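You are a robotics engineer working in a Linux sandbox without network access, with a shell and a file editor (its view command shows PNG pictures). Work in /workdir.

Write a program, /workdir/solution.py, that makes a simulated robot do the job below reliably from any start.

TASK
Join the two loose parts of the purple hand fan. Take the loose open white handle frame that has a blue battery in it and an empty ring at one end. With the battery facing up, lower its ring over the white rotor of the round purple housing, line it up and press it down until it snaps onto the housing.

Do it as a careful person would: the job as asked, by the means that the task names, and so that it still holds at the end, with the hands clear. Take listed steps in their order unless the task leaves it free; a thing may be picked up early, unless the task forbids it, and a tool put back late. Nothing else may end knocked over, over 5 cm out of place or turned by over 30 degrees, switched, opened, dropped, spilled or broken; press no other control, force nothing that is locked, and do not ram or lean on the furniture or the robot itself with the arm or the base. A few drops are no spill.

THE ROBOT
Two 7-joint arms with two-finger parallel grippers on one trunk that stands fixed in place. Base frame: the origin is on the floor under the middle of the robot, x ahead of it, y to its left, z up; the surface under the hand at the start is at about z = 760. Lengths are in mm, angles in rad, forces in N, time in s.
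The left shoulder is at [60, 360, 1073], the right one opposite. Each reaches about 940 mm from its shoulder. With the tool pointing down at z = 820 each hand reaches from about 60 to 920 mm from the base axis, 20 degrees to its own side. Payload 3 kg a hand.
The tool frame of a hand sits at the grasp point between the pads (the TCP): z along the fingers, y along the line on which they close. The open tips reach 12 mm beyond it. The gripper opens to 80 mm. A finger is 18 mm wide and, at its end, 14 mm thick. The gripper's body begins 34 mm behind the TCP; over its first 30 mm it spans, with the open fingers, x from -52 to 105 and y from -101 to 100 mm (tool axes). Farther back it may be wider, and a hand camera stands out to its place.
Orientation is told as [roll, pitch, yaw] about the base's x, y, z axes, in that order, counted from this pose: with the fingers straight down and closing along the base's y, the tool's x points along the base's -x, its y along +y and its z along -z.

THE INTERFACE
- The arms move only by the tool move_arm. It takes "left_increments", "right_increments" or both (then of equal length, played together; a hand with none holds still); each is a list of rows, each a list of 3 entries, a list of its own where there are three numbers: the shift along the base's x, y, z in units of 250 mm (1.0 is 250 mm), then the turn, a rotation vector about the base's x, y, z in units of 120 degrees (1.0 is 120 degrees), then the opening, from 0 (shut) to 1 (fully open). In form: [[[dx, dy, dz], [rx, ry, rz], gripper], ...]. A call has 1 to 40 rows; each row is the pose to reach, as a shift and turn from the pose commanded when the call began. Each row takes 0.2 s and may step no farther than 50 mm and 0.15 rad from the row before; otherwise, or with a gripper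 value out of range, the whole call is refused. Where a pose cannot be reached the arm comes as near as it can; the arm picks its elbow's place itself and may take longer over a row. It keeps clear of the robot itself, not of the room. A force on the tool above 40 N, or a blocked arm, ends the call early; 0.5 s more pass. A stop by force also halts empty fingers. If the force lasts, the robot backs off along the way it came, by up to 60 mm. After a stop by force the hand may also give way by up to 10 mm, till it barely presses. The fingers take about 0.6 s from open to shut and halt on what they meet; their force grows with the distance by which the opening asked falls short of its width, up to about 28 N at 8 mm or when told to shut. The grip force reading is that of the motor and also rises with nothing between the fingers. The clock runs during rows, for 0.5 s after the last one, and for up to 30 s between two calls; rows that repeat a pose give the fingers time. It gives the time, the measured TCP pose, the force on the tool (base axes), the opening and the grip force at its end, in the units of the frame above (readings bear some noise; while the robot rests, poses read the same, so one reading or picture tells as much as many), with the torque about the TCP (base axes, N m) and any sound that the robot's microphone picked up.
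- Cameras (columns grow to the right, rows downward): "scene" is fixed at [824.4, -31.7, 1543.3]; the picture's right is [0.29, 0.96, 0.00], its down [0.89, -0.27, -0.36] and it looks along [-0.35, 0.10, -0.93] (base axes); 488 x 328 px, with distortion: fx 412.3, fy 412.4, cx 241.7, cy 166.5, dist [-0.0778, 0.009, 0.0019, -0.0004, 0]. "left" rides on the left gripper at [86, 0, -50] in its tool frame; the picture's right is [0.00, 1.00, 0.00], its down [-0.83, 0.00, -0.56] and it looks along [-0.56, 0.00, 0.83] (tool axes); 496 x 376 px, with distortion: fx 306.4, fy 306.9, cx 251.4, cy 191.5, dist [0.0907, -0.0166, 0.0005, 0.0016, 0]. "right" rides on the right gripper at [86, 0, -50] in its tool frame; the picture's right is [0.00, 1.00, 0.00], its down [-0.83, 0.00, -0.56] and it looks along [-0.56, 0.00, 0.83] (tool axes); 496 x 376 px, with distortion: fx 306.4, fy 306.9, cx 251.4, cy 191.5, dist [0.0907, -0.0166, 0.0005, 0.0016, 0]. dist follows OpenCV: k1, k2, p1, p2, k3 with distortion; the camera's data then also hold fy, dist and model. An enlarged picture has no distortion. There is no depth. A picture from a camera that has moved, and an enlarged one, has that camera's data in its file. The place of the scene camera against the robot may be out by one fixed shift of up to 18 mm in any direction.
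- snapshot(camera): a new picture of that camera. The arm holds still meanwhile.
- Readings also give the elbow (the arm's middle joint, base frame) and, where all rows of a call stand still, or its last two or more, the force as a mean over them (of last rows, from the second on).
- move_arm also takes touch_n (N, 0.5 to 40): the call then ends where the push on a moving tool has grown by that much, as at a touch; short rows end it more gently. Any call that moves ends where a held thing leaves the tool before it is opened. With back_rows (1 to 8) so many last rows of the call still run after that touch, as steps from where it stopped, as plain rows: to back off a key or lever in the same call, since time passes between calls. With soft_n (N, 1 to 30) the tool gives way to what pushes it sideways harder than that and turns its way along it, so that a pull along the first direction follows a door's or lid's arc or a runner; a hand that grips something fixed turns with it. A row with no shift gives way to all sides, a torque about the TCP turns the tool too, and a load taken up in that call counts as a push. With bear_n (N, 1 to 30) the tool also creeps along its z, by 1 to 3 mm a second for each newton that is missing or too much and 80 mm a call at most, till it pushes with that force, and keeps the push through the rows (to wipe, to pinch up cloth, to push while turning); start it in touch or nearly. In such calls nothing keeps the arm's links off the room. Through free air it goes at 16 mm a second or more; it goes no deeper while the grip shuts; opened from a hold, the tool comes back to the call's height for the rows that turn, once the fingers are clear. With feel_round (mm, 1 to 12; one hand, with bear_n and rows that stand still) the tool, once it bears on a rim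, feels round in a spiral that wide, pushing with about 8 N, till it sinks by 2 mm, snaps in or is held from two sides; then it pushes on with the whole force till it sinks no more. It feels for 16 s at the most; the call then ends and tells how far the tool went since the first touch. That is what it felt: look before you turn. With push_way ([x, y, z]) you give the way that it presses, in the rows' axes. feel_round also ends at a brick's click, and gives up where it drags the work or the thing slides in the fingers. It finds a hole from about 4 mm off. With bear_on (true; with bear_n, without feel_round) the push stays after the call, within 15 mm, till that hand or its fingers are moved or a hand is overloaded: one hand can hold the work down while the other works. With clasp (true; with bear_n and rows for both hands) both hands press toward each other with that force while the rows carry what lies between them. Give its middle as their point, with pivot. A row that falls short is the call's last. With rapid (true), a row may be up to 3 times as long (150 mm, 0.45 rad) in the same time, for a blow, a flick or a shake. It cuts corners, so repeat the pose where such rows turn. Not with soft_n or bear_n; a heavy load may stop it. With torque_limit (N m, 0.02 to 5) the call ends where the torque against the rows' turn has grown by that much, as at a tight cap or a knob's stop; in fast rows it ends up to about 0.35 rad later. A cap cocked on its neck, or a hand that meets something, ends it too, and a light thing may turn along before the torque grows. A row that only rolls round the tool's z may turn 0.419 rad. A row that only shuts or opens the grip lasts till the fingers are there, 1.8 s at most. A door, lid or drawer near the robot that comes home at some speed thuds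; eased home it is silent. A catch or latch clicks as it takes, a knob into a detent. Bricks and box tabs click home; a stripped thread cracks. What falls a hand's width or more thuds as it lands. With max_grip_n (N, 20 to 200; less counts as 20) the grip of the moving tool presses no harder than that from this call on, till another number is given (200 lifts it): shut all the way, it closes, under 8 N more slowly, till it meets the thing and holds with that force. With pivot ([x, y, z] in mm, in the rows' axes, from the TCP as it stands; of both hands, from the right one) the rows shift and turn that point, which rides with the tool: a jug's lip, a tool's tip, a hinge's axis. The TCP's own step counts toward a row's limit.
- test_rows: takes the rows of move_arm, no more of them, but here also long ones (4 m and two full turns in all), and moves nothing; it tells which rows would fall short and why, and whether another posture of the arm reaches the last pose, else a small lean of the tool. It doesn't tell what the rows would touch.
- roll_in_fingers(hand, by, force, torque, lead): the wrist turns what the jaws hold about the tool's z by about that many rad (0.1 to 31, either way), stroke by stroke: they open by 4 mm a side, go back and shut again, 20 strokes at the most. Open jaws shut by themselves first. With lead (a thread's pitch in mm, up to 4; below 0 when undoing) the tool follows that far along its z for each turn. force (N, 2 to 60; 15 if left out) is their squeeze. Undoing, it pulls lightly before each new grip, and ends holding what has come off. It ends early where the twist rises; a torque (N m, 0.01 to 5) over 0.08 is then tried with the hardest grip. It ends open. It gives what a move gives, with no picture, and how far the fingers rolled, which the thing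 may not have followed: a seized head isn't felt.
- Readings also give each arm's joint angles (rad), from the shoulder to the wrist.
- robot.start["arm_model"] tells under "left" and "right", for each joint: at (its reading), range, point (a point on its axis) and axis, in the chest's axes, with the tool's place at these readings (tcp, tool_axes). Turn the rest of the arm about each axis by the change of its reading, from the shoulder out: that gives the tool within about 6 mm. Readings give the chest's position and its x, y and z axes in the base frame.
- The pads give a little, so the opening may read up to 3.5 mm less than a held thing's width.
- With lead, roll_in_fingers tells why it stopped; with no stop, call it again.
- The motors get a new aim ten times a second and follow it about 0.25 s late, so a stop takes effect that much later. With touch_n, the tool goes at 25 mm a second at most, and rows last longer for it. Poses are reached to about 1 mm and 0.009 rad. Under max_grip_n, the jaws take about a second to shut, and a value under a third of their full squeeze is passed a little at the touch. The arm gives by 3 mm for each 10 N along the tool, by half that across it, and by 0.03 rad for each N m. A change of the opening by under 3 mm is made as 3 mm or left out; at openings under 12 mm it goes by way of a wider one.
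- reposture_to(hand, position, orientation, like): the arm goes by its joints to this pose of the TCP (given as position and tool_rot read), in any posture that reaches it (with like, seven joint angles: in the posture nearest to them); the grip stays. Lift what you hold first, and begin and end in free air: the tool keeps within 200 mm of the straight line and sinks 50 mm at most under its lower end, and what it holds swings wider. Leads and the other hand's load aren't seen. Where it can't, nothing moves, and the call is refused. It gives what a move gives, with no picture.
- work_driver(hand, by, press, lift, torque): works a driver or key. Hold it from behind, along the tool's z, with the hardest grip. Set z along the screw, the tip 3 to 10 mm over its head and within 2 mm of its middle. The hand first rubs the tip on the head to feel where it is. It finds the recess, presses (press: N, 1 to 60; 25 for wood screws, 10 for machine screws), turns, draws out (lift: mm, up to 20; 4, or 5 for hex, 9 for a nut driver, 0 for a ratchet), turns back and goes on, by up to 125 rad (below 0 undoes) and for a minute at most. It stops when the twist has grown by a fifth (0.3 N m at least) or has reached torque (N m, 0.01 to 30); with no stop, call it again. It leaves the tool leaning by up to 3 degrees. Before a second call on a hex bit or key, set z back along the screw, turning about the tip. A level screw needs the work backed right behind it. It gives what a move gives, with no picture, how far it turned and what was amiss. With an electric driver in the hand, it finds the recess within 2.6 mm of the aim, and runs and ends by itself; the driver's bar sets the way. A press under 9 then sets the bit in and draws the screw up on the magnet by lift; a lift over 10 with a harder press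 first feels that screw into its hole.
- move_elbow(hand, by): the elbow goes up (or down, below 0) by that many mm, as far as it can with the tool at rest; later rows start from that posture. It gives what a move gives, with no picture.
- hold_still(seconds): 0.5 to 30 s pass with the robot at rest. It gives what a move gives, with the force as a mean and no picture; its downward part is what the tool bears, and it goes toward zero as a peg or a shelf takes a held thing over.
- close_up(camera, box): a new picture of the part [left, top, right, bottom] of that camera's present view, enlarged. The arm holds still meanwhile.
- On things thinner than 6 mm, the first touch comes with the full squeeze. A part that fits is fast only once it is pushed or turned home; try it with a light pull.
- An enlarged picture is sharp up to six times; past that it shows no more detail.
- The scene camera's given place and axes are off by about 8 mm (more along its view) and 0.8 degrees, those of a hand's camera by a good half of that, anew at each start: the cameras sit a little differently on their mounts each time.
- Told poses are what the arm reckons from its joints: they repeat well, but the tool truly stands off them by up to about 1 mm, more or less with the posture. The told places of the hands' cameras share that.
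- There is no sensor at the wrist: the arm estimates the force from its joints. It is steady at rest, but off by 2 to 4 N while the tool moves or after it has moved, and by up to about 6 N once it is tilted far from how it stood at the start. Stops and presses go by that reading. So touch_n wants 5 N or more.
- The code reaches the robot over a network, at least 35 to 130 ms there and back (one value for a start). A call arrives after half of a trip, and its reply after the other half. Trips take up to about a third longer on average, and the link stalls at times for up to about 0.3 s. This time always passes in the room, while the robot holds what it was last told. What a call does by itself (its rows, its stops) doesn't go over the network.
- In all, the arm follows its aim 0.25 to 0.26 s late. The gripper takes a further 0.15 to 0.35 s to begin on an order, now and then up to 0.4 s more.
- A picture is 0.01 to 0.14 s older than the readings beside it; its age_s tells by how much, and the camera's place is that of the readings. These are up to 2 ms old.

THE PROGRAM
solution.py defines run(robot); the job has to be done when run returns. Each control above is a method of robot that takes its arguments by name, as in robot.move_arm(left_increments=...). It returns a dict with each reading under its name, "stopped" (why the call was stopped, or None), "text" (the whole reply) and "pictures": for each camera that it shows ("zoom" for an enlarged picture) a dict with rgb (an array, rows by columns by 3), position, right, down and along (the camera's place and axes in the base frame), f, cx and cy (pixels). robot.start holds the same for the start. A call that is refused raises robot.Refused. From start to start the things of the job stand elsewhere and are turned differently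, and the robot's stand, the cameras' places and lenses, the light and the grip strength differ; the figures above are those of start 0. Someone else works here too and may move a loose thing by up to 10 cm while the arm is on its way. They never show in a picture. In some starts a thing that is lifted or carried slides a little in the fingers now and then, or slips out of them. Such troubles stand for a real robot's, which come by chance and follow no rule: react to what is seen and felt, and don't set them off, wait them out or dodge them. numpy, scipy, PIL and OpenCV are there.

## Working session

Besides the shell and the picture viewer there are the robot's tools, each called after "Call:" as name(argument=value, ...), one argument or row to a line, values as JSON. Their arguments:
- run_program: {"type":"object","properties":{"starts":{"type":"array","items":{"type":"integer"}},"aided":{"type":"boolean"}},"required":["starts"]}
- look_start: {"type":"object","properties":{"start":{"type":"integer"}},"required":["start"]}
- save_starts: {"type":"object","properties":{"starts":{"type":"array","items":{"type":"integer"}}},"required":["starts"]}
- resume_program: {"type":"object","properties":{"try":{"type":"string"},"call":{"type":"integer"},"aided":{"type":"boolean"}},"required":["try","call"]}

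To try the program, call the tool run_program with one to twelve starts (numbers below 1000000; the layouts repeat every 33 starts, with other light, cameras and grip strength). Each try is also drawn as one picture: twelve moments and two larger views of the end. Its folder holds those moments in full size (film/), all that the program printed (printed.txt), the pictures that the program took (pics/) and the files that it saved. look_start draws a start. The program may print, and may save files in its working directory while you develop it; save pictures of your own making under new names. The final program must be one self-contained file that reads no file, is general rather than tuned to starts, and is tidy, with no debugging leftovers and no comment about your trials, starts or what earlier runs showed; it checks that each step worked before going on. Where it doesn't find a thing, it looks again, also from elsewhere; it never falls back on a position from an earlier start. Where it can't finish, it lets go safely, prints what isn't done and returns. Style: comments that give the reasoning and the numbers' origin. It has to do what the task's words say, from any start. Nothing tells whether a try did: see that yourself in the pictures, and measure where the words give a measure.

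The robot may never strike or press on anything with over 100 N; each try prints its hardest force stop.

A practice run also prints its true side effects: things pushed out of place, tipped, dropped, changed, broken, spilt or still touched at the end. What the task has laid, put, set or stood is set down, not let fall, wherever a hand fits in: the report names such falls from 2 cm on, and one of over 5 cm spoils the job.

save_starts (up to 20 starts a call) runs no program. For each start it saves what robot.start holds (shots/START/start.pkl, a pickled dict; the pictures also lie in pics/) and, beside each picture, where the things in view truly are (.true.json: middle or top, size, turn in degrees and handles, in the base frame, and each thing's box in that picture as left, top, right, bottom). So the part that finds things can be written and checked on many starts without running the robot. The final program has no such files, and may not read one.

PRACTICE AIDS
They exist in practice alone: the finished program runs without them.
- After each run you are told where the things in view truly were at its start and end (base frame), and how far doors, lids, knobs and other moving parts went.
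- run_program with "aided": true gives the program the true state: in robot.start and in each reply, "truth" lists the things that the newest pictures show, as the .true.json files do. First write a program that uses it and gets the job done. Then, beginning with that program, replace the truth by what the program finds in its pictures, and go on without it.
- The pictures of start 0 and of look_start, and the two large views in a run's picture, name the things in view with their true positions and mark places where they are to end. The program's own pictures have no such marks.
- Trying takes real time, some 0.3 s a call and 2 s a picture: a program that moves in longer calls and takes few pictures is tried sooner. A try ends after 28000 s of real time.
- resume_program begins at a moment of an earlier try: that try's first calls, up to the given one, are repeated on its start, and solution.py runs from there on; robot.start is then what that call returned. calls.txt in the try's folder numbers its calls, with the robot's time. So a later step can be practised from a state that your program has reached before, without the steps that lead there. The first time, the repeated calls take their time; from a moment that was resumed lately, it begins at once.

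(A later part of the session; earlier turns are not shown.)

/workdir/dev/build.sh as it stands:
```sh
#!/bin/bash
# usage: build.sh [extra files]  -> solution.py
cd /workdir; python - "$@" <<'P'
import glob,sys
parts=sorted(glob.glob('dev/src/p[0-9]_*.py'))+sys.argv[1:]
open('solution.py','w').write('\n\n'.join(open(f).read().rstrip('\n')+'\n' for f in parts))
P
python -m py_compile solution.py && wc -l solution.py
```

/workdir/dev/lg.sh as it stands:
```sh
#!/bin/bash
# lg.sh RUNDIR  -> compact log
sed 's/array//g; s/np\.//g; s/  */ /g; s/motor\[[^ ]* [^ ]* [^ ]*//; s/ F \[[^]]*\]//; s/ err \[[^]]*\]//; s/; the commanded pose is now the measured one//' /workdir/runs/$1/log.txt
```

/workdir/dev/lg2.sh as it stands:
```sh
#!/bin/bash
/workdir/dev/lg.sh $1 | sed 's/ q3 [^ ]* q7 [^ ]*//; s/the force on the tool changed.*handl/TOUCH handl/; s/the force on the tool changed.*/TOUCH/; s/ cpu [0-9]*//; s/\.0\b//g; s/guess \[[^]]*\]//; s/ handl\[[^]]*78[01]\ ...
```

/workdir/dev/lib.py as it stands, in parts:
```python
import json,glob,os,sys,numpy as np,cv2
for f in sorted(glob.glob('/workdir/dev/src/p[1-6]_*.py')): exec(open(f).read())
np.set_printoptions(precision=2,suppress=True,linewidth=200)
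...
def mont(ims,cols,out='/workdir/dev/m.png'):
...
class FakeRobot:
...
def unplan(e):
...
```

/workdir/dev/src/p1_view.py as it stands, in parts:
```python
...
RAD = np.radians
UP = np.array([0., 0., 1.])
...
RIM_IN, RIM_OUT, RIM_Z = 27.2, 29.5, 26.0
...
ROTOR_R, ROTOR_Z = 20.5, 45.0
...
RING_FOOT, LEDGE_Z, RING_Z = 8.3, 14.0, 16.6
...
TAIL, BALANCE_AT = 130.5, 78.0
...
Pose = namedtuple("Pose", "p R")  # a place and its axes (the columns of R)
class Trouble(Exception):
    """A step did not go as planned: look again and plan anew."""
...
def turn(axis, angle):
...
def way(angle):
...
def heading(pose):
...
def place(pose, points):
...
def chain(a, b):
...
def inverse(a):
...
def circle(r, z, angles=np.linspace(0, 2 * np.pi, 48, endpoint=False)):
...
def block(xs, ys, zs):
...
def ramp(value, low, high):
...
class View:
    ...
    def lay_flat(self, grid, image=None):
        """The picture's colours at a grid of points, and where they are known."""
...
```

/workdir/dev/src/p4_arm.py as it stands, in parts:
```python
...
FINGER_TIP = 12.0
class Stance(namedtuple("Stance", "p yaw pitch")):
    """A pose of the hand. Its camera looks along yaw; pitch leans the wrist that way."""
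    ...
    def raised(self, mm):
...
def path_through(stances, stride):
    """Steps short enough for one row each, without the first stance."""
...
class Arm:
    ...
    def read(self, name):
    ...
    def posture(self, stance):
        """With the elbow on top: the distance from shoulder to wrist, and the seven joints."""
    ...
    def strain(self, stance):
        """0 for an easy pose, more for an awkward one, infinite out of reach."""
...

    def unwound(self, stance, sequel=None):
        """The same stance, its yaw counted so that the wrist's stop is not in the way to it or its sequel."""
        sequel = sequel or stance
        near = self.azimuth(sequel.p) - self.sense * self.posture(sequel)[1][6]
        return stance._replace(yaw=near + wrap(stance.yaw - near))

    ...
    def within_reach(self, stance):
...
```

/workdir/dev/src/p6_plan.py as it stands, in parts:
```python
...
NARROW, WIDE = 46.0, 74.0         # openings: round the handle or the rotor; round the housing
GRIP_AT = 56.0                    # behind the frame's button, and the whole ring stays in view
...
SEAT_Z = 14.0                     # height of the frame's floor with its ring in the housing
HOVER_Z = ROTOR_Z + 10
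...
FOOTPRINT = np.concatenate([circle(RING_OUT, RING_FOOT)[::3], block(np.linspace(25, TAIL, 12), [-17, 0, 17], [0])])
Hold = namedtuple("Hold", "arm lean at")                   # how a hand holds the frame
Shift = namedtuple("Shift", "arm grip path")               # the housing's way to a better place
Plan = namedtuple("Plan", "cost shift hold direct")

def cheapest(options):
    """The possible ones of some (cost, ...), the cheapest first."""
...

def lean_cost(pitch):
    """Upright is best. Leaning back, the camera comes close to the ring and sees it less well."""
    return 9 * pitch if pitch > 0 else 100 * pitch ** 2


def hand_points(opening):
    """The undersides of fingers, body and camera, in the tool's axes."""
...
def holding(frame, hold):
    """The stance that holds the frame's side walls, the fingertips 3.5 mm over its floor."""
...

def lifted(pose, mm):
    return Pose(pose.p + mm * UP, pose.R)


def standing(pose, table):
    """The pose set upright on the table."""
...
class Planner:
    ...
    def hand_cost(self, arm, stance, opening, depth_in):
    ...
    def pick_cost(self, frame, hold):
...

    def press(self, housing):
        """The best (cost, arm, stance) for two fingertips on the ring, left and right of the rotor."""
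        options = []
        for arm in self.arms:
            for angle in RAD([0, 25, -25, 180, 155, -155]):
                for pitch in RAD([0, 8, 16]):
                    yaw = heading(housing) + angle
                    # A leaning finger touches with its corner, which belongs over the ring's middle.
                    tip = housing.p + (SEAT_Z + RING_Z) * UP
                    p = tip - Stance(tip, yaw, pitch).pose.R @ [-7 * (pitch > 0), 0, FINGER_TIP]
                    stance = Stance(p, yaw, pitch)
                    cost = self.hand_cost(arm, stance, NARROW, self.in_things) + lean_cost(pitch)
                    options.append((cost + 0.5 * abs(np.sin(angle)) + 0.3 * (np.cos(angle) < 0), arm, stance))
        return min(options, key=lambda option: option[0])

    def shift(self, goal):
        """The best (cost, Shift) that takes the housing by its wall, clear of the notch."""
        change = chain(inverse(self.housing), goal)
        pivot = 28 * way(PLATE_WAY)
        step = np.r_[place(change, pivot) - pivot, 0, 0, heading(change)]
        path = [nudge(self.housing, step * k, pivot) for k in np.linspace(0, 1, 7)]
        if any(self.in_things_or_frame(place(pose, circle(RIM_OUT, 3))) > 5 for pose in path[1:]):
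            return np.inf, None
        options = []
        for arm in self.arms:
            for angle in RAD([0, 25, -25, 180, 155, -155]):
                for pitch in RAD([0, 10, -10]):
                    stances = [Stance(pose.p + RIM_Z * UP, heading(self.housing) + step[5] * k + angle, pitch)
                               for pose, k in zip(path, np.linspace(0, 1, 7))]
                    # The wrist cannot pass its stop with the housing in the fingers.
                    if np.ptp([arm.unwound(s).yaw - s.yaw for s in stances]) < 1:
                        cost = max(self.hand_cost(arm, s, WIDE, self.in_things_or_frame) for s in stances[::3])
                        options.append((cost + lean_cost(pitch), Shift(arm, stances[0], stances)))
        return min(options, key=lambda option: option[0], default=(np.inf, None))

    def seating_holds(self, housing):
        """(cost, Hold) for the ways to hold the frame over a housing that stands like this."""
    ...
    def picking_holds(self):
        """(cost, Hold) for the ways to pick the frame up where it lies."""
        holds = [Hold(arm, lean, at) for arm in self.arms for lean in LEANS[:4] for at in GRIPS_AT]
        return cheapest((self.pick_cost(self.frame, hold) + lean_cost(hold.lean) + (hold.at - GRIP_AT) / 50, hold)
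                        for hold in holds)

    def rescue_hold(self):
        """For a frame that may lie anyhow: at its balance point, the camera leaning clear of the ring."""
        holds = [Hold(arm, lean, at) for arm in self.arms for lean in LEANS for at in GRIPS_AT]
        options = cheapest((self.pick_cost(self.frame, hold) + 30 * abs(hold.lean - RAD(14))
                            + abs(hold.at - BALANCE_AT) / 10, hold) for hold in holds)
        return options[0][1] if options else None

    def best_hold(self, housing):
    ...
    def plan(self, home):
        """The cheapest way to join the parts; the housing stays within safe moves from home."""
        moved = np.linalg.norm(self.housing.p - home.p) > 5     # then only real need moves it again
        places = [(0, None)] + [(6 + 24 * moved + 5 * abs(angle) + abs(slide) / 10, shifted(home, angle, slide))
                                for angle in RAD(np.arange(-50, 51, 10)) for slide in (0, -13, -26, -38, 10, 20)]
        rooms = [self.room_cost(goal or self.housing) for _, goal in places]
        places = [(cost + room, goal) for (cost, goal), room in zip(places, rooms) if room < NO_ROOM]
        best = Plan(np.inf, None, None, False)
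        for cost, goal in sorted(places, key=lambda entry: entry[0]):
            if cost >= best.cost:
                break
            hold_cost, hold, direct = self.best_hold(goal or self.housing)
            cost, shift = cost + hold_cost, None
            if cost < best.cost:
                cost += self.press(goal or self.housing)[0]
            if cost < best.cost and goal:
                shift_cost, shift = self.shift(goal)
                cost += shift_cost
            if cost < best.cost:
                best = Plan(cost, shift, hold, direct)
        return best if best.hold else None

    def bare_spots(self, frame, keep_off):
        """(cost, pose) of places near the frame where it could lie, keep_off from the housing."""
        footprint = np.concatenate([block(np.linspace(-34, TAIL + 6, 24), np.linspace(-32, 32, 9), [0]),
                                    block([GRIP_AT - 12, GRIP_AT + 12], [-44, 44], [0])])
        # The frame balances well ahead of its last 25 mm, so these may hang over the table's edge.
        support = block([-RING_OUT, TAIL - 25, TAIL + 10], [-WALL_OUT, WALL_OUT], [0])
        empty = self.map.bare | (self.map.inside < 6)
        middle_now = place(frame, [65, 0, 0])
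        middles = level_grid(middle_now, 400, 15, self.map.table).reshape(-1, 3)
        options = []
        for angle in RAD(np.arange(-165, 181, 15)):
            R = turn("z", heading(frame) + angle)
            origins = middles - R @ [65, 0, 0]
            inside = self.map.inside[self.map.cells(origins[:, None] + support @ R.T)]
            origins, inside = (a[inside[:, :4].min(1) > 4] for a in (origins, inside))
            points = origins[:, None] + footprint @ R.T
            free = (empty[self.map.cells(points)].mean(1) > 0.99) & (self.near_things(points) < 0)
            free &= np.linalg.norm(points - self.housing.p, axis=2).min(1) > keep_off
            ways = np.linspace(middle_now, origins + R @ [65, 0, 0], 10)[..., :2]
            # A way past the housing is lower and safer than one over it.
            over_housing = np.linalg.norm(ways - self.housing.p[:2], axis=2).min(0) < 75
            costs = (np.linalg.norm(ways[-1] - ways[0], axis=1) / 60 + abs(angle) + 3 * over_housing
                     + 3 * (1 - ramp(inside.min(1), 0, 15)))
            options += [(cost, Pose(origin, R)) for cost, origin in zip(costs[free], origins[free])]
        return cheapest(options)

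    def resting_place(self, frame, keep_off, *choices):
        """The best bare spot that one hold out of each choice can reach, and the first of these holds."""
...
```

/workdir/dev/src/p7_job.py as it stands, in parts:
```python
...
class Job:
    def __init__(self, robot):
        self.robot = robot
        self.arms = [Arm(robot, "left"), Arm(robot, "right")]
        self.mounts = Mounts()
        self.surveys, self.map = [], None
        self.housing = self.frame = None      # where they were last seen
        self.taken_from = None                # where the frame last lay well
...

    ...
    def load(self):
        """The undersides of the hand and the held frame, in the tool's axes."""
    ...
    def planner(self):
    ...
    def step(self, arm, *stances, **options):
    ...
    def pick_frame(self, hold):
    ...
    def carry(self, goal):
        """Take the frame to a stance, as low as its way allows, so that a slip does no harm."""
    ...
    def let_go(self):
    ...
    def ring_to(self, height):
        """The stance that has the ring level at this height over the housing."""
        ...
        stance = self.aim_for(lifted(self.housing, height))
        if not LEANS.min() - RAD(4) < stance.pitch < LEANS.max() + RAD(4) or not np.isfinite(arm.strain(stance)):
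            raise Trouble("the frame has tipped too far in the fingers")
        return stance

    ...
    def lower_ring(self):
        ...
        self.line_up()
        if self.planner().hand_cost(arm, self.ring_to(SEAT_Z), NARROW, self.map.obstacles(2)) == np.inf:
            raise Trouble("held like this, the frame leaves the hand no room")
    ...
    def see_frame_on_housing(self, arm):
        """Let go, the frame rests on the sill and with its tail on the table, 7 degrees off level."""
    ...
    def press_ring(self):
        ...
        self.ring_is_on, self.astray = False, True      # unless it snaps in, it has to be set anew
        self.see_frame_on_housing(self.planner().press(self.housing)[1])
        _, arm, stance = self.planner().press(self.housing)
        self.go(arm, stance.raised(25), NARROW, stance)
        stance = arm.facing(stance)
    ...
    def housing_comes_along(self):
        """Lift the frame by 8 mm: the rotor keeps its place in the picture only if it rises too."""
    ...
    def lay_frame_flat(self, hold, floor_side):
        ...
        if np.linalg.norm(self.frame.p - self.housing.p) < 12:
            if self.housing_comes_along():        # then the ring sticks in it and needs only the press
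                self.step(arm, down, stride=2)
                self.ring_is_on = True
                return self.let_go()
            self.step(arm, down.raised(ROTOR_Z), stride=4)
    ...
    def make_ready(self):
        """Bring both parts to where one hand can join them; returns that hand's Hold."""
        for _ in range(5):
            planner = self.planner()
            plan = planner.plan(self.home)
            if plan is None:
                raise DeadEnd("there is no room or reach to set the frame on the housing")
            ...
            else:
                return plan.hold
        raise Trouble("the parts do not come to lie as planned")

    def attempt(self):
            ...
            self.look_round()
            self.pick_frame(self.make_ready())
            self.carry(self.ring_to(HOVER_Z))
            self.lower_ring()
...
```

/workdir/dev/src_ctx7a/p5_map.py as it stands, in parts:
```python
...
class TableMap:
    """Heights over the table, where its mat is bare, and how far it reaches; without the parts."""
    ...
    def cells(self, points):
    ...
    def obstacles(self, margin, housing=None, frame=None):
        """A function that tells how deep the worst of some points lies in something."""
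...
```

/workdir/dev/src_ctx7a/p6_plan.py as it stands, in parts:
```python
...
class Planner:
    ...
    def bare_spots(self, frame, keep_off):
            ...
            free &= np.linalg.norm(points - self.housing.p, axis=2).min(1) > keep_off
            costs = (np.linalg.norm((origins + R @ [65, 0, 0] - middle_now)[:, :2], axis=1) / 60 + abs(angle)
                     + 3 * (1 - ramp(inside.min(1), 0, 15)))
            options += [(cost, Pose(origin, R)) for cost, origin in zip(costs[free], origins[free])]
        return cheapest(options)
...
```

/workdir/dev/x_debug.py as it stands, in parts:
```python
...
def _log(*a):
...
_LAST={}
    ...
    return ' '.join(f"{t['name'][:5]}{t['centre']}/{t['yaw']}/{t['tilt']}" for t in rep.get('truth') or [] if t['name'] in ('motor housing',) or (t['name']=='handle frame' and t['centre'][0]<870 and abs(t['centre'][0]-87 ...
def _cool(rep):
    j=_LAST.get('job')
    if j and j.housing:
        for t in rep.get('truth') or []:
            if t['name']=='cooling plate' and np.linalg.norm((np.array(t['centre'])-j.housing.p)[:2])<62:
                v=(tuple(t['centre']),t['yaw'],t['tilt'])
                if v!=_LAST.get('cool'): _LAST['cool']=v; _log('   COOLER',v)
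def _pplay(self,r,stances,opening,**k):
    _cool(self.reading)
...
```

```bash
cd /workdir && cat > dev/ed.py <<'P'
def sub(f,a,b,n=1):
    s=open(f).read(); assert s.count(a)>=1,(f,a); assert n!=1 or s.count(a)==1,(f,a,s.count(a)); open(f,'w').write(s.replace(a,b))
def cut(f,a,b,new=''):
    s=open(f).read(); i=s.index(a); j=s.index(b,i); open(f,'w').write(s[:i]+new+s[j:])
V,C,F,A,M,P,J=['/workdir/dev/src/'+n for n in 'p1_view.py p2_coarse.py p3_fit.py p4_arm.py p5_map.py p6_plan.py p7_job.py'.split()]
X,D='/workdir/dev/x_exp.py','/workdir/dev/x_debug.py'
P
python - <<'Q'
exec(open('dev/ed.py').read())
# A: lenient checks while acting; the press is part of the plan
sub(A,'''    def unwound(self''','''    def reaches(self, stance):
        """Less strict than strain(), so that a planned pose still passes after a small correction."""
        stretch, joints = self.posture(stance)
        return stretch < self.LONGEST + 4 and joints[5] > 0.1

    def unwound(self''')
sub(P,'''Plan = namedtuple("Plan", "cost shift hold direct")''','''Press = namedtuple("Press", "arm lean angle")              # the hand on the ring; angle to the handle
Plan = namedtuple("Plan", "cost shift hold direct press")''')
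sub(P,'''def lifted(pose''','''def pressing(housing, press):
    """The stance that has two fingertips on the ring, left and right of the rotor."""
    tips = Stance(housing.p + (SEAT_Z + RING_Z) * UP, heading(housing) + press.angle, press.lean)
    # A leaning finger touches with its corner, which belongs over the ring's middle.
    return tips._replace(p=place(tips.pose, [7 * (press.lean > 0), 0, -FINGER_TIP]))


def lifted(pose''')
cut(P,'    def press(self, housing):','    def shift(self','''    def press(self, housing):
        """The best (cost, Press)."""
        presses = [Press(arm, lean, angle) for arm in self.arms for lean in RAD([0, 8, 16])
                   for angle in RAD([0, 25, -25, 180, 155, -155])]
        return best_of((self.hand_cost(press.arm, pressing(housing, press), NARROW, self.in_things)
                        + lean_cost(press.lean) + 0.5 * abs(np.sin(press.angle)) + 0.3 * (abs(press.angle) > 1), press)
                       for press in presses)

''')
sub(P,'''def lean_cost(''','''def best_of(options):
    return next(iter(cheapest(options)), (np.inf, None))


def lean_cost(''')
sub(P,"        return min(options, key=lambda option: option[0], default=(np.inf, None))\n","        return best_of(options)\n")
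sub(P,'''        options = cheapest((self.pick_cost(self.frame, hold) + 30 * abs(hold.lean - RAD(14))
                            + abs(hold.at - BALANCE_AT) / 10, hold) for hold in holds)
        return options[0][1] if options else None
''','''        return best_of((self.pick_cost(self.frame, hold) + 30 * abs(hold.lean - RAD(14))
                        + abs(hold.at - BALANCE_AT) / 10, hold) for hold in holds)[1]
''')
sub(P,"best = Plan(np.inf, None, None, False)","best = Plan(np.inf, None, None, False, None)")
sub(P,'''            cost, shift = cost + hold_cost, None
            if cost < best.cost:
                cost += self.press(goal or self.housing)[0]
            if cost < best.cost and goal:
                shift_cost, shift = self.shift(goal)
                cost += shift_cost
            if cost < best.cost:
                best = Plan(cost, shift, hold, direct)
''','''            if cost + hold_cost < best.cost:
                press_cost, press = self.press(goal or self.housing)
                shift_cost, shift = self.shift(goal) if goal else (0, None)
                cost += hold_cost + press_cost + shift_cost
                if cost < best.cost:
                    best = Plan(cost, shift, hold, direct, press)
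''')
sub(J,"or not np.isfinite(arm.strain(stance)):\n            raise Trouble(\"the frame has tipped","or not arm.reaches(stance):\n            raise Trouble(\"the frame has tipped")
sub(J,"        if self.planner().hand_cost(arm, self.ring_to(SEAT_Z), NARROW, self.map.obstacles(2)) == np.inf:","        if self.map.obstacles(2)(place(self.ring_to(SEAT_Z).pose, hand_points(NARROW))) > 0:")
sub(J,'''        self.see_frame_on_housing(self.planner().press(self.housing)[1])
        _, arm, stance = self.planner().press(self.housing)
''','''        arm = self.plan.press.arm
        self.see_frame_on_housing(arm)
        stance = pressing(self.housing, self.plan.press)
''')
sub(J,'''        """Bring both parts to where one hand can join them; returns that hand's Hold."""''','''        """Bring both parts to where one hand can join them; returns the plan for that."""''')
sub(J,"                return plan.hold\n","                return plan\n")
sub(J,"            self.pick_frame(self.make_ready())\n","            self.plan = self.make_ready()\n            self.pick_frame(self.plan.hold)\n")
sub(J,"        self.surveys, self.map = [], None\n","        self.surveys, self.map, self.plan = [], None, None\n")
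sub(J,'''            if self.housing_comes_along():        # then the ring sticks in it and needs only the press
                self.step(arm, down, stride=2)
                self.ring_is_on = True
''','''            if self.housing_comes_along():        # then the ring sticks in it and needs only the press
                self.step(arm, down, stride=2)
                self.ring_is_on = True
''')
Q
sed -n '/    def carry/,/    def let_go/p' dev/src/p7_job.py
```

```text
    def carry(self, goal):
        """Take the frame to a stance, as low as its way allows, so that a slip does no harm."""
        arm = self.hold.arm
        depth_in = self.map.obstacles(8, housing=self.housing)
        goal = arm.unwound(goal)
        ends = [s._replace(p=np.r_[s.p[:2], self.table]) for s in (arm.aim, goal)]
        route = [ends[0]] + [arm.within_reach(s) for s in path_through(ends, 16)]
        points = np.array([place(s.pose, self.load()) for s in route])
        # 7 mm over what the map shows, over things too flat for it to show, and over a lost housing.
        unseen = self.table + (ROTOR_Z if self.doubt else 7)
        lifts = 7 + np.maximum(depth_in(points), unseen - points[..., 2].min(1))
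        route = [s.raised(mm) for s, mm in zip(route, ndimage.maximum_filter1d(lifts, 3))]
        self.step(arm, *route, goal, stride=18)

    def let_go(self):
```

```bash
cd /workdir && python - <<'Q'
exec(open('dev/ed.py').read())
sub(J,'''        """Bring both parts to where one hand can join them; returns the plan for that."""''','''        """Bring both parts to where one hand can join them."""''')
sub(J,"            plan = planner.plan(self.home)\n","            plan = self.plan = planner.plan(self.home)\n")
sub(J,"                return plan\n","                return\n")
sub(J,"            self.plan = self.make_ready()\n","            self.make_ready()\n")
cut(P,"            ways = np.linspace(middle_now","            options += [(cost, Pose(origin",'''            costs = (np.linalg.norm((origins + R @ [65, 0, 0] - middle_now)[:, :2], axis=1) / 60 + abs(angle)
                     + 3 * (1 - ramp(inside.min(1), 0, 15)))
''')
sub(P,'''    def bare_spots(self''','''    def fall_cost(self, frame):
        """How badly the frame would land if it slipped out of the fingers here."""
        frame = standing(frame, self.map.table)
        u, v, _ = place(inverse(frame), self.housing.p)
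        # On the housing it stays upright only if its ring comes straight at the rotor.
        on_housing = -45 < u < TAIL + 20 and abs(v) < 48 and (abs(v) > 10 or u > 15)
        on_things = self.in_things(place(frame, FOOTPRINT * [1, 1, 0])) > 12
        off_table = self.map.inside[self.map.cells(place(frame, [[0, 0, 0], [BALANCE_AT, 0, 0]]))].min() < 15
        return 1 * on_housing + 1 * on_things + 3 * off_table

    def route(self, arm, goal, in_hand):
        """Level stances, 16 mm apart, on the safest way to carry the frame to the goal."""
        start = arm.aim._replace(p=np.r_[arm.aim.p[:2], goal.p[2]])
        corners = [goal._replace(p=goal.p + turn("z", goal.yaw) @ offset)
                   for offset in block(*[[65, -65, 0, 130, -130]] * 2, [0])]
        behind = goal._replace(p=goal.p + 65 * way(goal.yaw))
        detours = [[]] + [[c] for c in corners] + [[c, behind] for c in corners]
        options = []
        for via in detours:
            route = [start] + path_through([start, *via, goal], 16)
            cost = sum(0.15 + self.fall_cost(chain(s.pose, in_hand)) for s in route)
            options.append((cost + sum(map(arm.strain, via)), route))
        return best_of(options)[1]

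    def bare_spots(self''')
cut(J,"    def carry(self, goal):","    def let_go(self):",'''    def carry(self, goal):
        """Take the frame to a stance, as low as its way allows, so that a slip does no harm."""
        arm = self.hold.arm
        goal = arm.unwound(goal)
        start, *route = self.planner().route(arm, goal, self.in_hand)
        route = [start] + [arm.within_reach(s) for s in route]
        points = np.array([place(s.pose, self.load()) for s in route])
        # 7 mm over what the map shows, over things too flat for it to show, and over a lost housing.
        unseen = self.table + (ROTOR_Z if self.doubt else 7)
        lifts = 7 + np.maximum(self.map.obstacles(8, housing=self.housing)(points), unseen - points[..., 2].min(1))
        route = [s.raised(mm) for s, mm in zip(route, ndimage.maximum_filter1d(lifts, 3))]
        self.step(arm, *route, goal, stride=18)

''')
Q
cat dev/t_plans.py
```

```text
exec(open('dev/lib.py').read())
import time
from multiprocessing import Pool
def one(d):
    out=[]
    E=[e for e in pickle.load(open(d+'/log.pkl','rb')) if e[0]=='plan']
    if not E: return d+' no plan'
    sv,table,h,f,home=unplan(E[0]); M=TableMap(sv,table,h,f)
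    r=FakeRobot(int(d.split('start')[1])%33); arms=[Arm(r,'left'),Arm(r,'right')]
    t=time.process_time(); s=os.path.basename(d); home=h
    for _ in range(4):
        P=Planner(arms,M,h,f); p=P.plan(home)
        if p is None: s+=' NOPLAN'; break
        if p.shift:
            a,b=p.shift.path[0],p.shift.path[-1]; h=Pose(np.r_[b.p[:2],table],turn('z',b.yaw-a.yaw)@h.R)
            s+=f' shift({p.shift.arm.side[0]},{np.linalg.norm(b.p-a.p):.0f}mm,{np.degrees(b.yaw-a.yaw):.0f}deg,c{p.cost:.0f})'
        elif not p.direct:
            spot,hold=P.resting_place(f,RIM_OUT+15,P.picking_holds()[:6],P.seating_holds(h)[:6])
            if spot is None: s+=' NOREST'; break
            s+=f' relay({hold.arm.side[0]}{np.degrees(hold.lean):.0f}@{hold.at:.0f},{np.linalg.norm(spot.p-f.p):.0f}mm,{np.degrees(wrap(heading(spot)-heading(f))):.0f}deg)'; f=spot
        else: s+=f' join({p.hold.arm.side[0]}{np.degrees(p.hold.lean):.0f},c{p.cost:.0f},room{P.room_cost(h)})'; break
    return s+f' {time.process_time()-t:.1f}s'
ds=[d for a in sys.argv[1:] for d in sorted(glob.glob('/workdir/runs/%s'%a))]
with Pool(4) as p:
    for l in p.imap(one,ds): print(l)
```

```bash
cd /workdir && cat > dev/t_routes.py <<'P'
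exec(open('dev/lib.py').read())
import time
from multiprocessing import Pool
def one(d):
    E=[e for e in pickle.load(open(d+'/log.pkl','rb')) if e[0]=='plan']
    if not E: return None
    sv,table,h,f,home=unplan(E[0]); M=TableMap(sv,table,h,f)
    r=FakeRobot(int(d.split('start')[1])%33); arms=[Arm(r,'left'),Arm(r,'right')]
    s=os.path.basename(d); home=h; routes=[]; f0=f
    def go(P,hold,f,goal):
        a=hold.arm; a.aim=a.unwound(holding(f,hold)); ih=chain(inverse(a.aim.pose),f); t=time.process_time()
        g=a.unwound(holding(goal,hold)); R=P.route(a,g,ih); t=time.process_time()-t
        st=[a.aim]+path_through([a.aim,g],16)
        routes.append([chain(x.pose,ih) for x in R])
        return ' n%d/%d risk%d/%d %.1fs'%(len(R),len(st),sum(P.fall_cost(x) for x in routes[-1]),sum(P.fall_cost(chain(x.pose,ih)) for x in st),t)
    for _ in range(4):
        P=Planner(arms,M,h,f); p=P.plan(home)
        if p is None: s+=' NOPLAN'; break
        if p.shift:
            a,b=p.shift.path[0],p.shift.path[-1]; h=Pose(np.r_[b.p[:2],table],turn('z',b.yaw-a.yaw)@h.R); s+=' shift'
        elif not p.direct:
            spot,hold=P.resting_place(f,RIM_OUT+15,P.picking_holds()[:6],P.seating_holds(h)[:6])
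            if spot is None: s+=' NOREST'; break
            s+=' relay@%d'%hold.at+go(P,hold,f,lifted(spot,14)); f=spot
        else: s+=' join'+go(P,p.hold,f,lifted(h,HOVER_Z)); break
    rgb=np.zeros(M.grid.shape,'f4')
    for x in sv:
        a,k=x[0].lay_flat(M.grid); rgb[k]=a[k]
    im=np.ascontiguousarray(rgb[...,::-1].astype('u1'))
    px=lambda q: np.stack(M.cells(q)[::-1],-1).astype(np.int32)
    for R,c in zip(routes[::-1],[(0,255,255),(0,0,255),(255,0,255)]):
        for x in R:
            a,b=px(place(x,[[0,0,0],[TAIL,0,0]])); cv2.line(im,tuple(a.tolist()),tuple(b.tolist()),c,1); cv2.circle(im,tuple(a.tolist()),2,c,-1)
    c=px((h.p+f0.p)/2); im=im[c[1]-150:c[1]+150,c[0]-125:c[0]+125].copy(); cv2.putText(im,d.split('start')[1],(3,15),0,.5,(255,255,255))
    return s,im
ds=[d for a in sys.argv[1:] for d in sorted(glob.glob('/workdir/runs/%s'%a))]
with Pool(4) as p: out=[o for o in p.map(one,ds) if o]
for s,_ in out: print(s)
mont([o[1] for o in out],6)
P
OMP_NUM_THREADS=1 python dev/t_routes.py '029*' '028*'
```

```text
029_start66 shift join n26/21 risk0/7 0.3s
029_start67 shift relay@98 n14/14 risk0/0 0.3s join n27/17 risk0/7 0.3s
029_start68 shift relay@98 n10/10 risk0/0 0.3s join n29/24 risk0/2 0.3s
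029_start69 relay@124 n13/13 risk6/6 0.3s join n14/14 risk9/9 0.3s
029_start70 shift join n11/11 risk5/5 0.3s
029_start71 relay@124 n9/9 risk0/0 0.2s join n35/30 risk2/16 0.4s
029_start72 shift join n18/18 risk7/7 0.3s
029_start73 relay@98 n12/12 risk0/0 0.3s join n27/20 risk3/9 0.3s
029_start74 relay@98 n14/14 risk0/0 0.3s join n22/17 risk0/7 0.3s
029_start75 join n12/12 risk0/4 0.3s
029_start76 join n19/19 risk7/7 0.3s
029_start77 relay@124 n13/13 risk0/0 0.3s join n19/14 risk0/4 0.3s
028_start24 relay@124 n11/11 risk0/0 0.3s join n12/9 risk0/4 0.2s
028_start25 shift join n45/33 risk7/16 0.5s
028_start26 relay@112 n10/10 risk0/0 0.2s join n26/21 risk11/15 0.3s
028_start27 join n24/19 risk0/3 0.3s
028_start29 shift join n17/12 risk0/3 0.3s
028_start32 join n30/20 risk3/7 0.3s
```

View /workdir/dev/m.png

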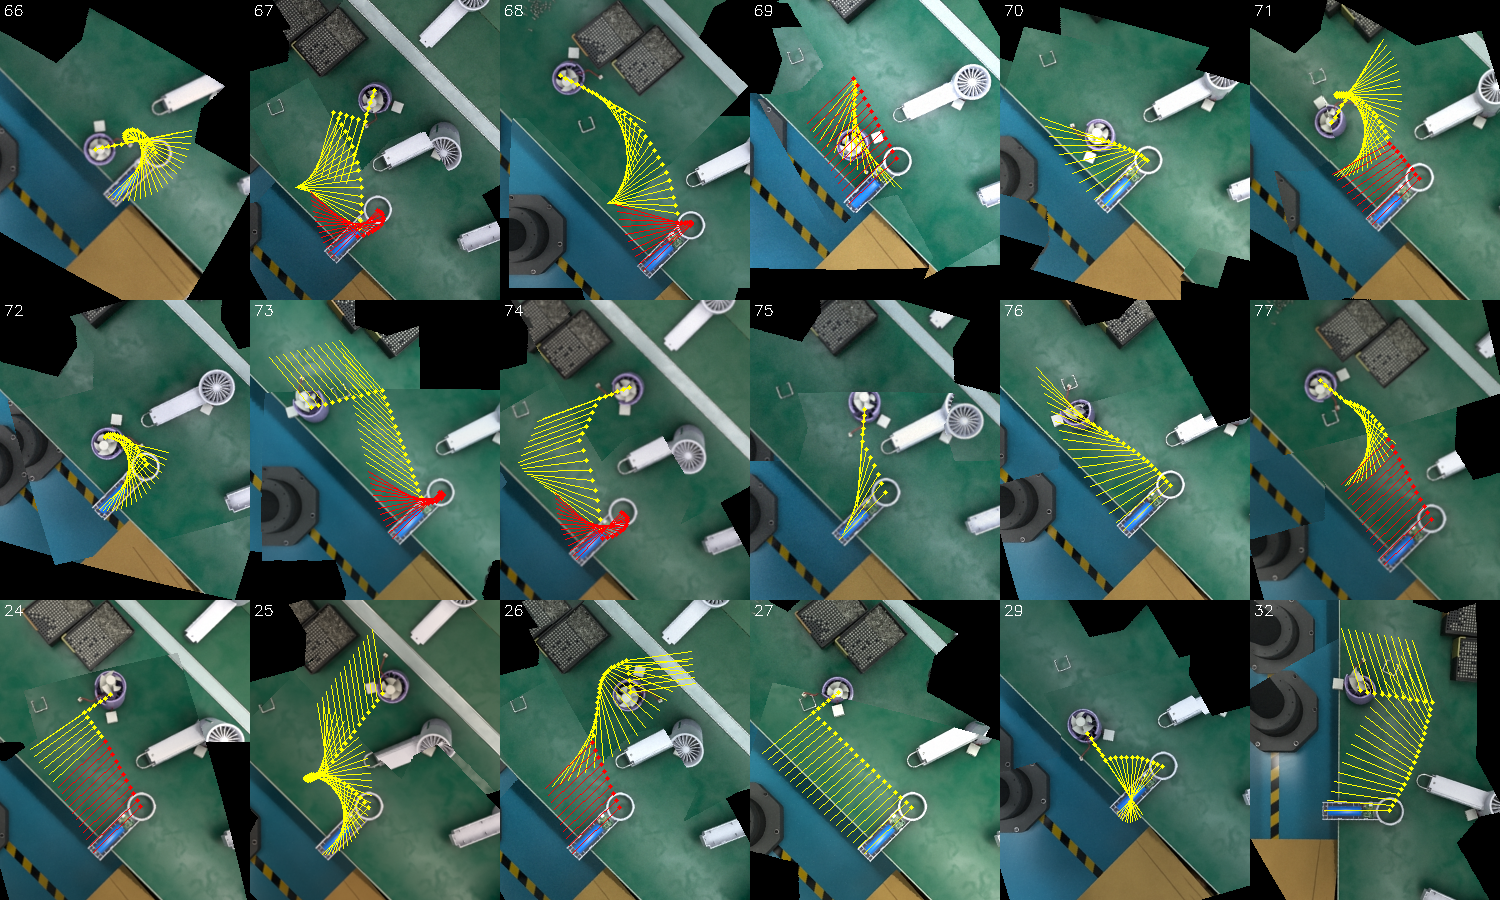

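```bash
cd /workdir && python - <<'Q'
exec(open('dev/ed.py').read())
cut(P,"            costs = (np.linalg.norm((origins","            options += [(cost, Pose(origin",'''            ways = np.linspace(middle_now, origins + R @ [65, 0, 0], 10)[..., :2]
            over_housing = np.linalg.norm(ways[3:] - self.housing.p[:2], axis=2).min(0) < 60
            costs = (np.linalg.norm(ways[-1] - ways[0], axis=1) / 60 + abs(angle) + 3 * over_housing
                     + 3 * (1 - ramp(inside.min(1), 0, 15)))
''')
sub(P,'''        return cheapest((self.pick_cost(self.frame, hold) + lean_cost(hold.lean) + (hold.at - GRIP_AT) / 50, hold)
                        for hold in holds)''','''        return cheapest((self.pick_cost(self.frame, hold) + lean_cost(hold.lean) + abs(hold.at - BALANCE_AT) / 15, hold)
                        for hold in holds)''')
cut(D,"def _cool(rep):","def _pplay",'''def _cool(rep):
    j=_LAST.get('job')
    if j and j.housing:
        for t in rep.get('truth') or []:
            if t['name'] in ('cooling plate','motor plug') and np.linalg.norm((np.array(t['centre'])-j.housing.p)[:2])<85:
                v=(t['name'],tuple(t['centre']),t['yaw'],t['tilt'])
                if v!=_LAST.get(t['name']): _LAST[t['name']]=v; _log('   COOLER',v)
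''')
Q
cat > dev/t_side.py <<'P'
import glob,re,os,sys,numpy as np
for a in sys.argv[1:]:
  for d in sorted(glob.glob('/workdir/runs/%s'%a)):
    if not os.path.exists(d+'/log.txt'): continue
    V=[eval(l.split('COOLER')[1]) for l in open(d+'/log.txt') if 'COOLER' in l]; s=os.path.basename(d)
    for n in ('cooling plate','motor plug'):
        v=[x for x in V if x[0]==n]
        if v: s+='  %s n%d moved %.0f turned %.0f tilt %.0f'%(n[:7],len(v),np.linalg.norm(np.subtract(v[-1][1],v[0][1])),(v[-1][2]-v[0][2]+180)%360-180,v[-1][3])
    print(s)
P
OMP_NUM_THREADS=1 python dev/t_routes.py '029*' | cut -c5-; dev/build.sh dev/x_debug.py; grep -n "held thing\|" runs/021_start6/calls.txt | sed -n '20,40p' | tr '\n' ' '; dev/lg2.sh 021_start6 140 | grep -B2 -A4 "held thing"
```

```text
start66 shift join n26/21 risk0/7 0.4s
start67 shift relay@84 n14/14 risk0/0 0.3s join n27/17 risk0/7 0.3s
start68 shift relay@98 n10/10 risk0/0 0.3s join n29/24 risk0/2 0.4s
start69 relay@98 n14/14 risk6/6 0.3s join n14/14 risk8/8 0.3s
start70 shift join n11/11 risk5/5 0.5s
start71 relay@98 n9/9 risk0/0 0.2s join n35/30 risk2/16 0.4s
start72 shift join n18/18 risk7/7 0.4s
start73 relay@84 n14/14 risk0/0 0.3s join n28/21 risk3/9 0.3s
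start74 relay@84 n14/14 risk0/0 0.3s join n22/17 risk0/7 0.4s
start75 join n12/12 risk0/4 0.3s
start76 join n19/19 risk7/7 0.3s
start77 relay@112 n10/10 risk0/0 0.2s join n19/14 risk0/3 0.3s
1721 solution.py
20:20 36.8 s move_arm 21:21 41.0 s move_arm 22:22 41.1 s close_up 23:23 45.5 s move_arm 24:24 45.6 s close_up 25:25 50.5 s move_arm 26:26 51.3 s move_arm 27:27 51.3 s snapshot 28:28 53.3 s move_arm 29:29 55.2 s move_arm 30:30 57.2 s move_arm 31:31 59.0 s move_arm 32:32 60.0 s move_arm 33:33 61.4 s move_arm 34:34 63.5 s move_arm 35:35 63.5 s snapshot 36:36 64.7 s move_arm 37:37 64.8 s snapshot 38:38 65.9 s move_arm 39:39 66.0 s snapshot 40:40 68.4 s move_arm  move r 5 [754.87 -18.6 776.58] [134.59 0. ] gap 33.3  handl[757, -21, 771]/-135/0
carry t 57.2
 move r 20 [769.45 -99.7 836.58] [9.95 0. ] gap 0 stopped in row 6 (right hand): the held thing left the tool  handl[758, -32, 782]/-44/89
clear_hands t 59
 move r 2 [757.8 -32.1 836.3] [114.19 0.11] gap 0  handl[758, -32, 782]/-44/89
 move r 4 [757.8 -32.1 871.58] [114.19 0.11] gap 0  handl[758, -32, 782]/-44/89
look_round t 61.4
```

Call:
run_program(
  starts=[78,79,80,81,82,83,84,85,86,87,88,89],
  aided=true,
)

```text
start 78: the program ran to its end; ended at 310 s after 128 calls; force stops 0; side effects: none; picture: runs/032_start78/film.png
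truly, at the start (base frame, mm): motor housing middle [894.0, -229.0, 773.0], turned -85.0 degrees; small screw middle [550.0, -379.0, 761.0], turned 16.0 degrees; small screw middle [557.0, -402.0, 761.0], turned 36.0 degrees; small screw middle [564.0, -407.0, 761.0], turned -109.0 degrees; small screw middle [560.0, -408.0, 761.0], turned -123.0 degrees; small screw middle [571.0, -416.0, 761.0], turned 28.0 degrees; small screw middle [566.0, -416.0, 761.0], turned 71.0 degrees; small screw middle [587.0, -421.0, 761.0], turned -94.0 degrees; small screw middle [579.0, -422.0, 761.0], turned -67.0 degrees; small screw middle [559.0, -418.0, 761.0], turned 50.0 degrees; small screw middle [573.0, -423.0, 761.0], turned 142.0 degrees; small screw middle [553.0, -415.0, 761.0], turned -118.0 degrees; small screw middle [541.0, -409.0, 761.0], turned -159.0 degrees; small screw middle [562.0, -423.0, 761.0], turned -23.0 degrees; small screw middle [574.0, -428.0, 761.0], turned -6.0 degrees; small screw middle [590.0, -432.0, 761.0], turned 91.0 degrees
truly, at the end (base frame, mm): motor housing middle [893.0, -229.0, 776.0], turned -84.0 degrees; driver bit middle [574.0, -524.0, 778.0], turned to 0.0 degrees (shut 0.0, open 360.0); driver lever middle [484.0, -479.0, 802.0], turned to -0.0 degrees (shut 0.0, open 7.0); electric screwdriver middle [475.0, -475.0, 778.0], turned -116.0 degrees; small screw middle [591.0, -453.0, 761.0], turned -149.0 degrees; small screw middle [591.0, -447.0, 761.0], turned 141.0 degrees; small screw middle [567.0, -436.0, 761.0], turned -166.0 degrees; small screw middle [559.0, -437.0, 761.0], turned 126.0 degrees; small screw middle [550.0, -436.0, 761.0], turned -162.0 degrees; small screw middle [581.0, -433.0, 761.0],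 turned 81.0 degrees; small screw middle [590.0, -432.0, 761.0], turned 91.0 degrees; small screw middle [561.0, -430.0, 761.0], turned -26.0 degrees; small screw middle [574.0, -428.0, 761.0], turned -6.0 degrees; small screw middle [562.0, -427.0, 761.0], turned 150.0 degrees; small screw middle [553.0, -427.0, 761.0], turned 115.0 degrees; small screw middle [579.0, -422.0, 761.0], turned -67.0 degrees
truly, parts that move: fan rotor turns from 0 (shut) to 360 (open) degrees: 0 at the start, 0 to 0 on the way, 0 at the end; fan button slides from 0 (shut) to 1 (open) mm: -0 at the start, -0 to -0 on the way, -0 at the end; fan rotor turns from 0 (shut) to 360 (open) degrees: -0 at the start, -0 to -0 on the way, -0 at the end; long carton flap turns from 0 (shut) to 180 (open) degrees: 215.6 at the start, 215.6 to 215.6 on the way, 215.6 at the end; driver bit turns from 0 (shut) to 360 (open) degrees: 0 at the start, 0 to 0 on the way, 0 at the end; fan rotor turns from 0 (shut) to 360 (open) degrees: 0 at the start, -0.5 to 0 on the way, -0.5 at the end; outer carton flap turns from 0 (shut) to 180 (open) degrees: 213.6 at the start, 213.6 to 213.6 on the way, 213.6 at the end; driver lever turns from 0 (shut) to 7 (open) degrees: -0 at the start, -0 to -0 on the way, -0 at the end
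Trouble: the right arm was stopped: stopped in row 4 (right hand): the held thing left the tool; the commanded pose is now the measured one.
Trouble: there is no room or reach to set the frame on the housing.
The frame is snapped onto the housing.

start 79: the program ran to its end; ended at 206 s after 82 calls; force stops 0; side effects: none; picture: runs/032_start79/film.png
truly, at the start (base frame, mm): motor housing middle [846.0, -306.0, 773.0], turned 34.0 degrees; rear shell middle [299.0, -615.0, 793.0], turned -131.0 degrees; rear shell middle [226.0, -674.0, 793.0], turned -138.0 degrees; fan rotor middle [336.0, -648.0, 796.0], turned to -0.0 degrees (shut 0.0, open 360.0); fan rotor middle [259.0, -711.0, 796.0], turned to -0.0 degrees (shut 0.0, open 360.0); fan button middle [298.0, -637.0, 780.0], slid to -0.0 (shut 0.0, open 1.0); hand fan middle [338.0, -649.0, 776.0], turned -131.0 degrees; hand fan middle [261.0, -713.0, 776.0], turned -138.0 degrees; handle frame middle [299.0, -615.0, 781.0], turned -131.0 degrees; handle frame middle [226.0, -674.0, 781.0], turned -138.0 degrees; fan rotor middle [188.0, -782.0, 796.0], turned to 0.0 degrees (shut 0.0, open 360.0); handle screw middle [244.0, -567.0, 782.0], turned -131.0 degrees; open hand fan middle [190.0, -784.0, 776.0], turned -133.0 degrees; round hanging loop middle [233.0, -558.0, 769.0], turned -131.0 degrees; air speed tester middle [492.0, -786.0, 778.0], turned -135.0 degrees; handle frame middle [152.0, -748.0, 781.0], turned -133.0 degrees
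truly, at the end (base frame, mm): motor housing middle [834.0, -283.0, 776.0], turned 82.0 degrees; driver bit middle [539.0, -559.0, 778.0], turned to 0.0 degrees (shut 0.0, open 360.0); driver lever middle [448.0, -514.0, 802.0], turned to -0.0 degrees (shut 0.0, open 7.0); small screw middle [556.0, -489.0, 761.0], turned -149.0 degrees; small screw middle [556.0, -482.0, 761.0], turned 141.0 degrees; small screw middle [562.0, -472.0, 761.0], turned -124.0 degrees; small screw middle [554.0, -468.0, 761.0], turned 91.0 degrees; small screw middle [545.0, -469.0, 761.0], turned 81.0 degrees; small screw middle [532.0, -471.0, 761.0], turned -166.0 degrees; small screw middle [538.0, -464.0, 761.0], turned -6.0 degrees; small screw middle [552.0, -456.0, 761.0], turned -94.0 degrees; small screw middle [544.0, -457.0, 761.0], turned -67.0 degrees; small screw middle [537.0, -458.0, 761.0], turned 142.0 degrees; small screw middle [536.0, -452.0, 761.0], turned 28.0 degrees; electric screwdriver middle [440.0, -510.0, 778.0], turned -116.0 degrees; screw tray middle [670.0, -408.0, 773.0], turned -129.0 degrees
truly, parts that move: fan rotor turns from 0 (shut) to 360 (open) degrees: -0 at the start, -0 to -0 on the way, -0 at the end; fan rotor turns from 0 (shut) to 360 (open) degrees: -0 at the start, -0 to -0 on the way, -0 at the end; fan button slides from 0 (shut) to 1 (open) mm: -0 at the start, -0 to -0 on the way, -0 at the end; fan rotor turns from 0 (shut) to 360 (open) degrees: 0 at the start, 0 to 0 on the way, 0 at the end; fan rotor turns from 0 (shut) to 360 (open) degrees: 0 at the start, 0 to 0 on the way, 0 at the end; fan rotor turns from 0 (shut) to 360 (open) degrees: -0 at the start, -0 to -0 on the way, -0 at the end; long carton flap turns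 from 0 (shut) to 180 (open) degrees: 215.6 at the start, 215.6 to 215.6 on the way, 215.6 at the end; fan rotor turns from 0 (shut) to 360 (open) degrees: -0 at the start, -0.4 to 0.3 on the way, 0.3 at the end
Trouble: the ring is not where the hand should hold it.
The frame is snapped onto the housing.

start 80: the program ran to its end; ended at 241 s after 101 calls; force stops 0; side effects: none; picture: runs/032_start80/film.png
truly, at the start (base frame, mm): motor housing middle [853.0, -266.0, 773.0], turned -25.0 degrees; screw tray middle [670.0, -408.0, 773.0], turned -129.0 degrees; square hanging loop middle [629.0, -226.0, 761.0], turned 159.0 degrees; small screw middle [529.0, -442.0, 761.0], turned -109.0 degrees; small screw middle [552.0, -456.0, 761.0], turned -94.0 degrees; small screw middle [536.0, -452.0, 761.0], turned 28.0 degrees; small screw middle [530.0, -451.0, 761.0], turned 71.0 degrees; small screw middle [544.0, -457.0, 761.0], turned -67.0 degrees; small screw middle [537.0, -458.0, 761.0], turned 142.0 degrees; small screw middle [554.0, -468.0, 761.0], turned 91.0 degrees; small screw middle [538.0, -464.0, 761.0], turned -6.0 degrees; small screw middle [562.0, -472.0, 761.0], turned -124.0 degrees; small screw middle [545.0, -469.0, 761.0], turned 81.0 degrees; screw tray middle [745.0, -360.0, 773.0], turned -131.0 degrees; small screw middle [532.0, -471.0, 761.0], turned -166.0 degrees; small screw middle [556.0, -482.0, 761.0], turned 141.0 degrees
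truly, at the end (base frame, mm): motor housing middle [834.0, -251.0, 776.0], turned 17.0 degrees; driver bit middle [539.0, -559.0, 778.0], turned to 0.0 degrees (shut 0.0, open 360.0); small screw middle [556.0, -489.0, 761.0], turned -149.0 degrees; small screw middle [556.0, -482.0, 761.0], turned 141.0 degrees; small screw middle [562.0, -472.0, 761.0], turned -124.0 degrees; small screw middle [554.0, -468.0, 761.0], turned 91.0 degrees; small screw middle [545.0, -469.0, 761.0], turned 81.0 degrees; small screw middle [552.0, -456.0, 761.0], turned -94.0 degrees; small screw middle [544.0, -457.0, 761.0], turned -67.0 degrees; electric screwdriver middle [440.0, -510.0, 778.0], turned -116.0 degrees; screw tray middle [670.0, -408.0, 773.0], turned -129.0 degrees; air speed tester middle [492.0, -786.0, 778.0], turned -135.0 degrees; vane wheel middle [560.0, -800.0, 783.0], turned to 0.0 degrees (shut 0.0, open 360.0); screw tray middle [745.0, -360.0, 773.0], turned -131.0 degrees; small screw middle [761.0, -332.0, 780.0], turned -63.0 degrees; rear shell middle [807.0, 551.0, 663.0], turned 135.0 degrees
truly, parts that move: fan rotor turns from 0 (shut) to 360 (open) degrees: 0 at the start, 0 to 0 on the way, -0 at the end; fan rotor turns from 0 (shut) to 360 (open) degrees: -0 at the start, -0 to -0 on the way, -0 at the end; fan button slides from 0 (shut) to 1 (open) mm: -0 at the start, -0 to -0 on the way, -0 at the end; long carton flap turns from 0 (shut) to 180 (open) degrees: 215.6 at the start, 215.6 to 215.6 on the way, 215.6 at the end; fan rotor turns from 0 (shut) to 360 (open) degrees: -0.1 at the start, -0.1 to -0.1 on the way, -0.1 at the end; fan rotor turns from 0 (shut) to 360 (open) degrees: -0.1 at the start, -0.1 to -0.1 on the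 way, -0.1 at the end; fan rotor turns from 0 (shut) to 360 (open) degrees: -0.1 at the start, -0.5 to -0.1 on the way, -0.5 at the end; outer carton flap turns from 0 (shut) to 180 (open) degrees: 213.6 at the start, 213.6 to 213.6 on the way, 213.6 at the end
Trouble: there is no room or reach to set the frame on the housing.
The frame is snapped onto the housing.

start 81: the program ran to its end; ended at 157 s after 72 calls; force stops 0; side effects: none; picture: runs/032_start81/film.png
truly, at the start (base frame, mm): motor housing middle [649.0, -98.0, 773.0], turned 154.0 degrees; square hanging loop middle [593.0, -262.0, 761.0], turned 159.0 degrees; fan rotor middle [649.0, -98.0, 793.0], turned to -0.0 degrees (shut 0.0, open 360.0); battery cell middle [733.0, 3.0, 772.0], turned -135.0 degrees; motor lead middle [661.0, -61.0, 770.0]; motor plug middle [655.0, -47.0, 749.0], turned 143.0 degrees; screw tray middle [709.0, -396.0, 773.0], turned -131.0 degrees; handle frame middle [757.0, -22.0, 771.0], turned -135.0 degrees; screw tray middle [634.0, -443.0, 773.0], turned -129.0 degrees; cooling plate middle [695.0, -94.0, 762.0], turned 88.0 degrees; round hanging loop middle [800.0, -148.0, 769.0], turned -115.0 degrees; fan button middle [755.0, -44.0, 768.0], slid to -0.0 (shut 0.0, open 1.0); long carton flap middle [664.0, 336.0, 648.0], turned to 215.6 degrees (shut 0.0, open 180.0); rear shell middle [879.0, -185.0, 793.0], turned -115.0 degrees; handle frame middle [879.0, -185.0, 781.0], turned -115.0 degrees; outer carton flap middle [672.0, 333.0, 622.0], turned to 213.6 degrees (shut 0.0, open 180.0)
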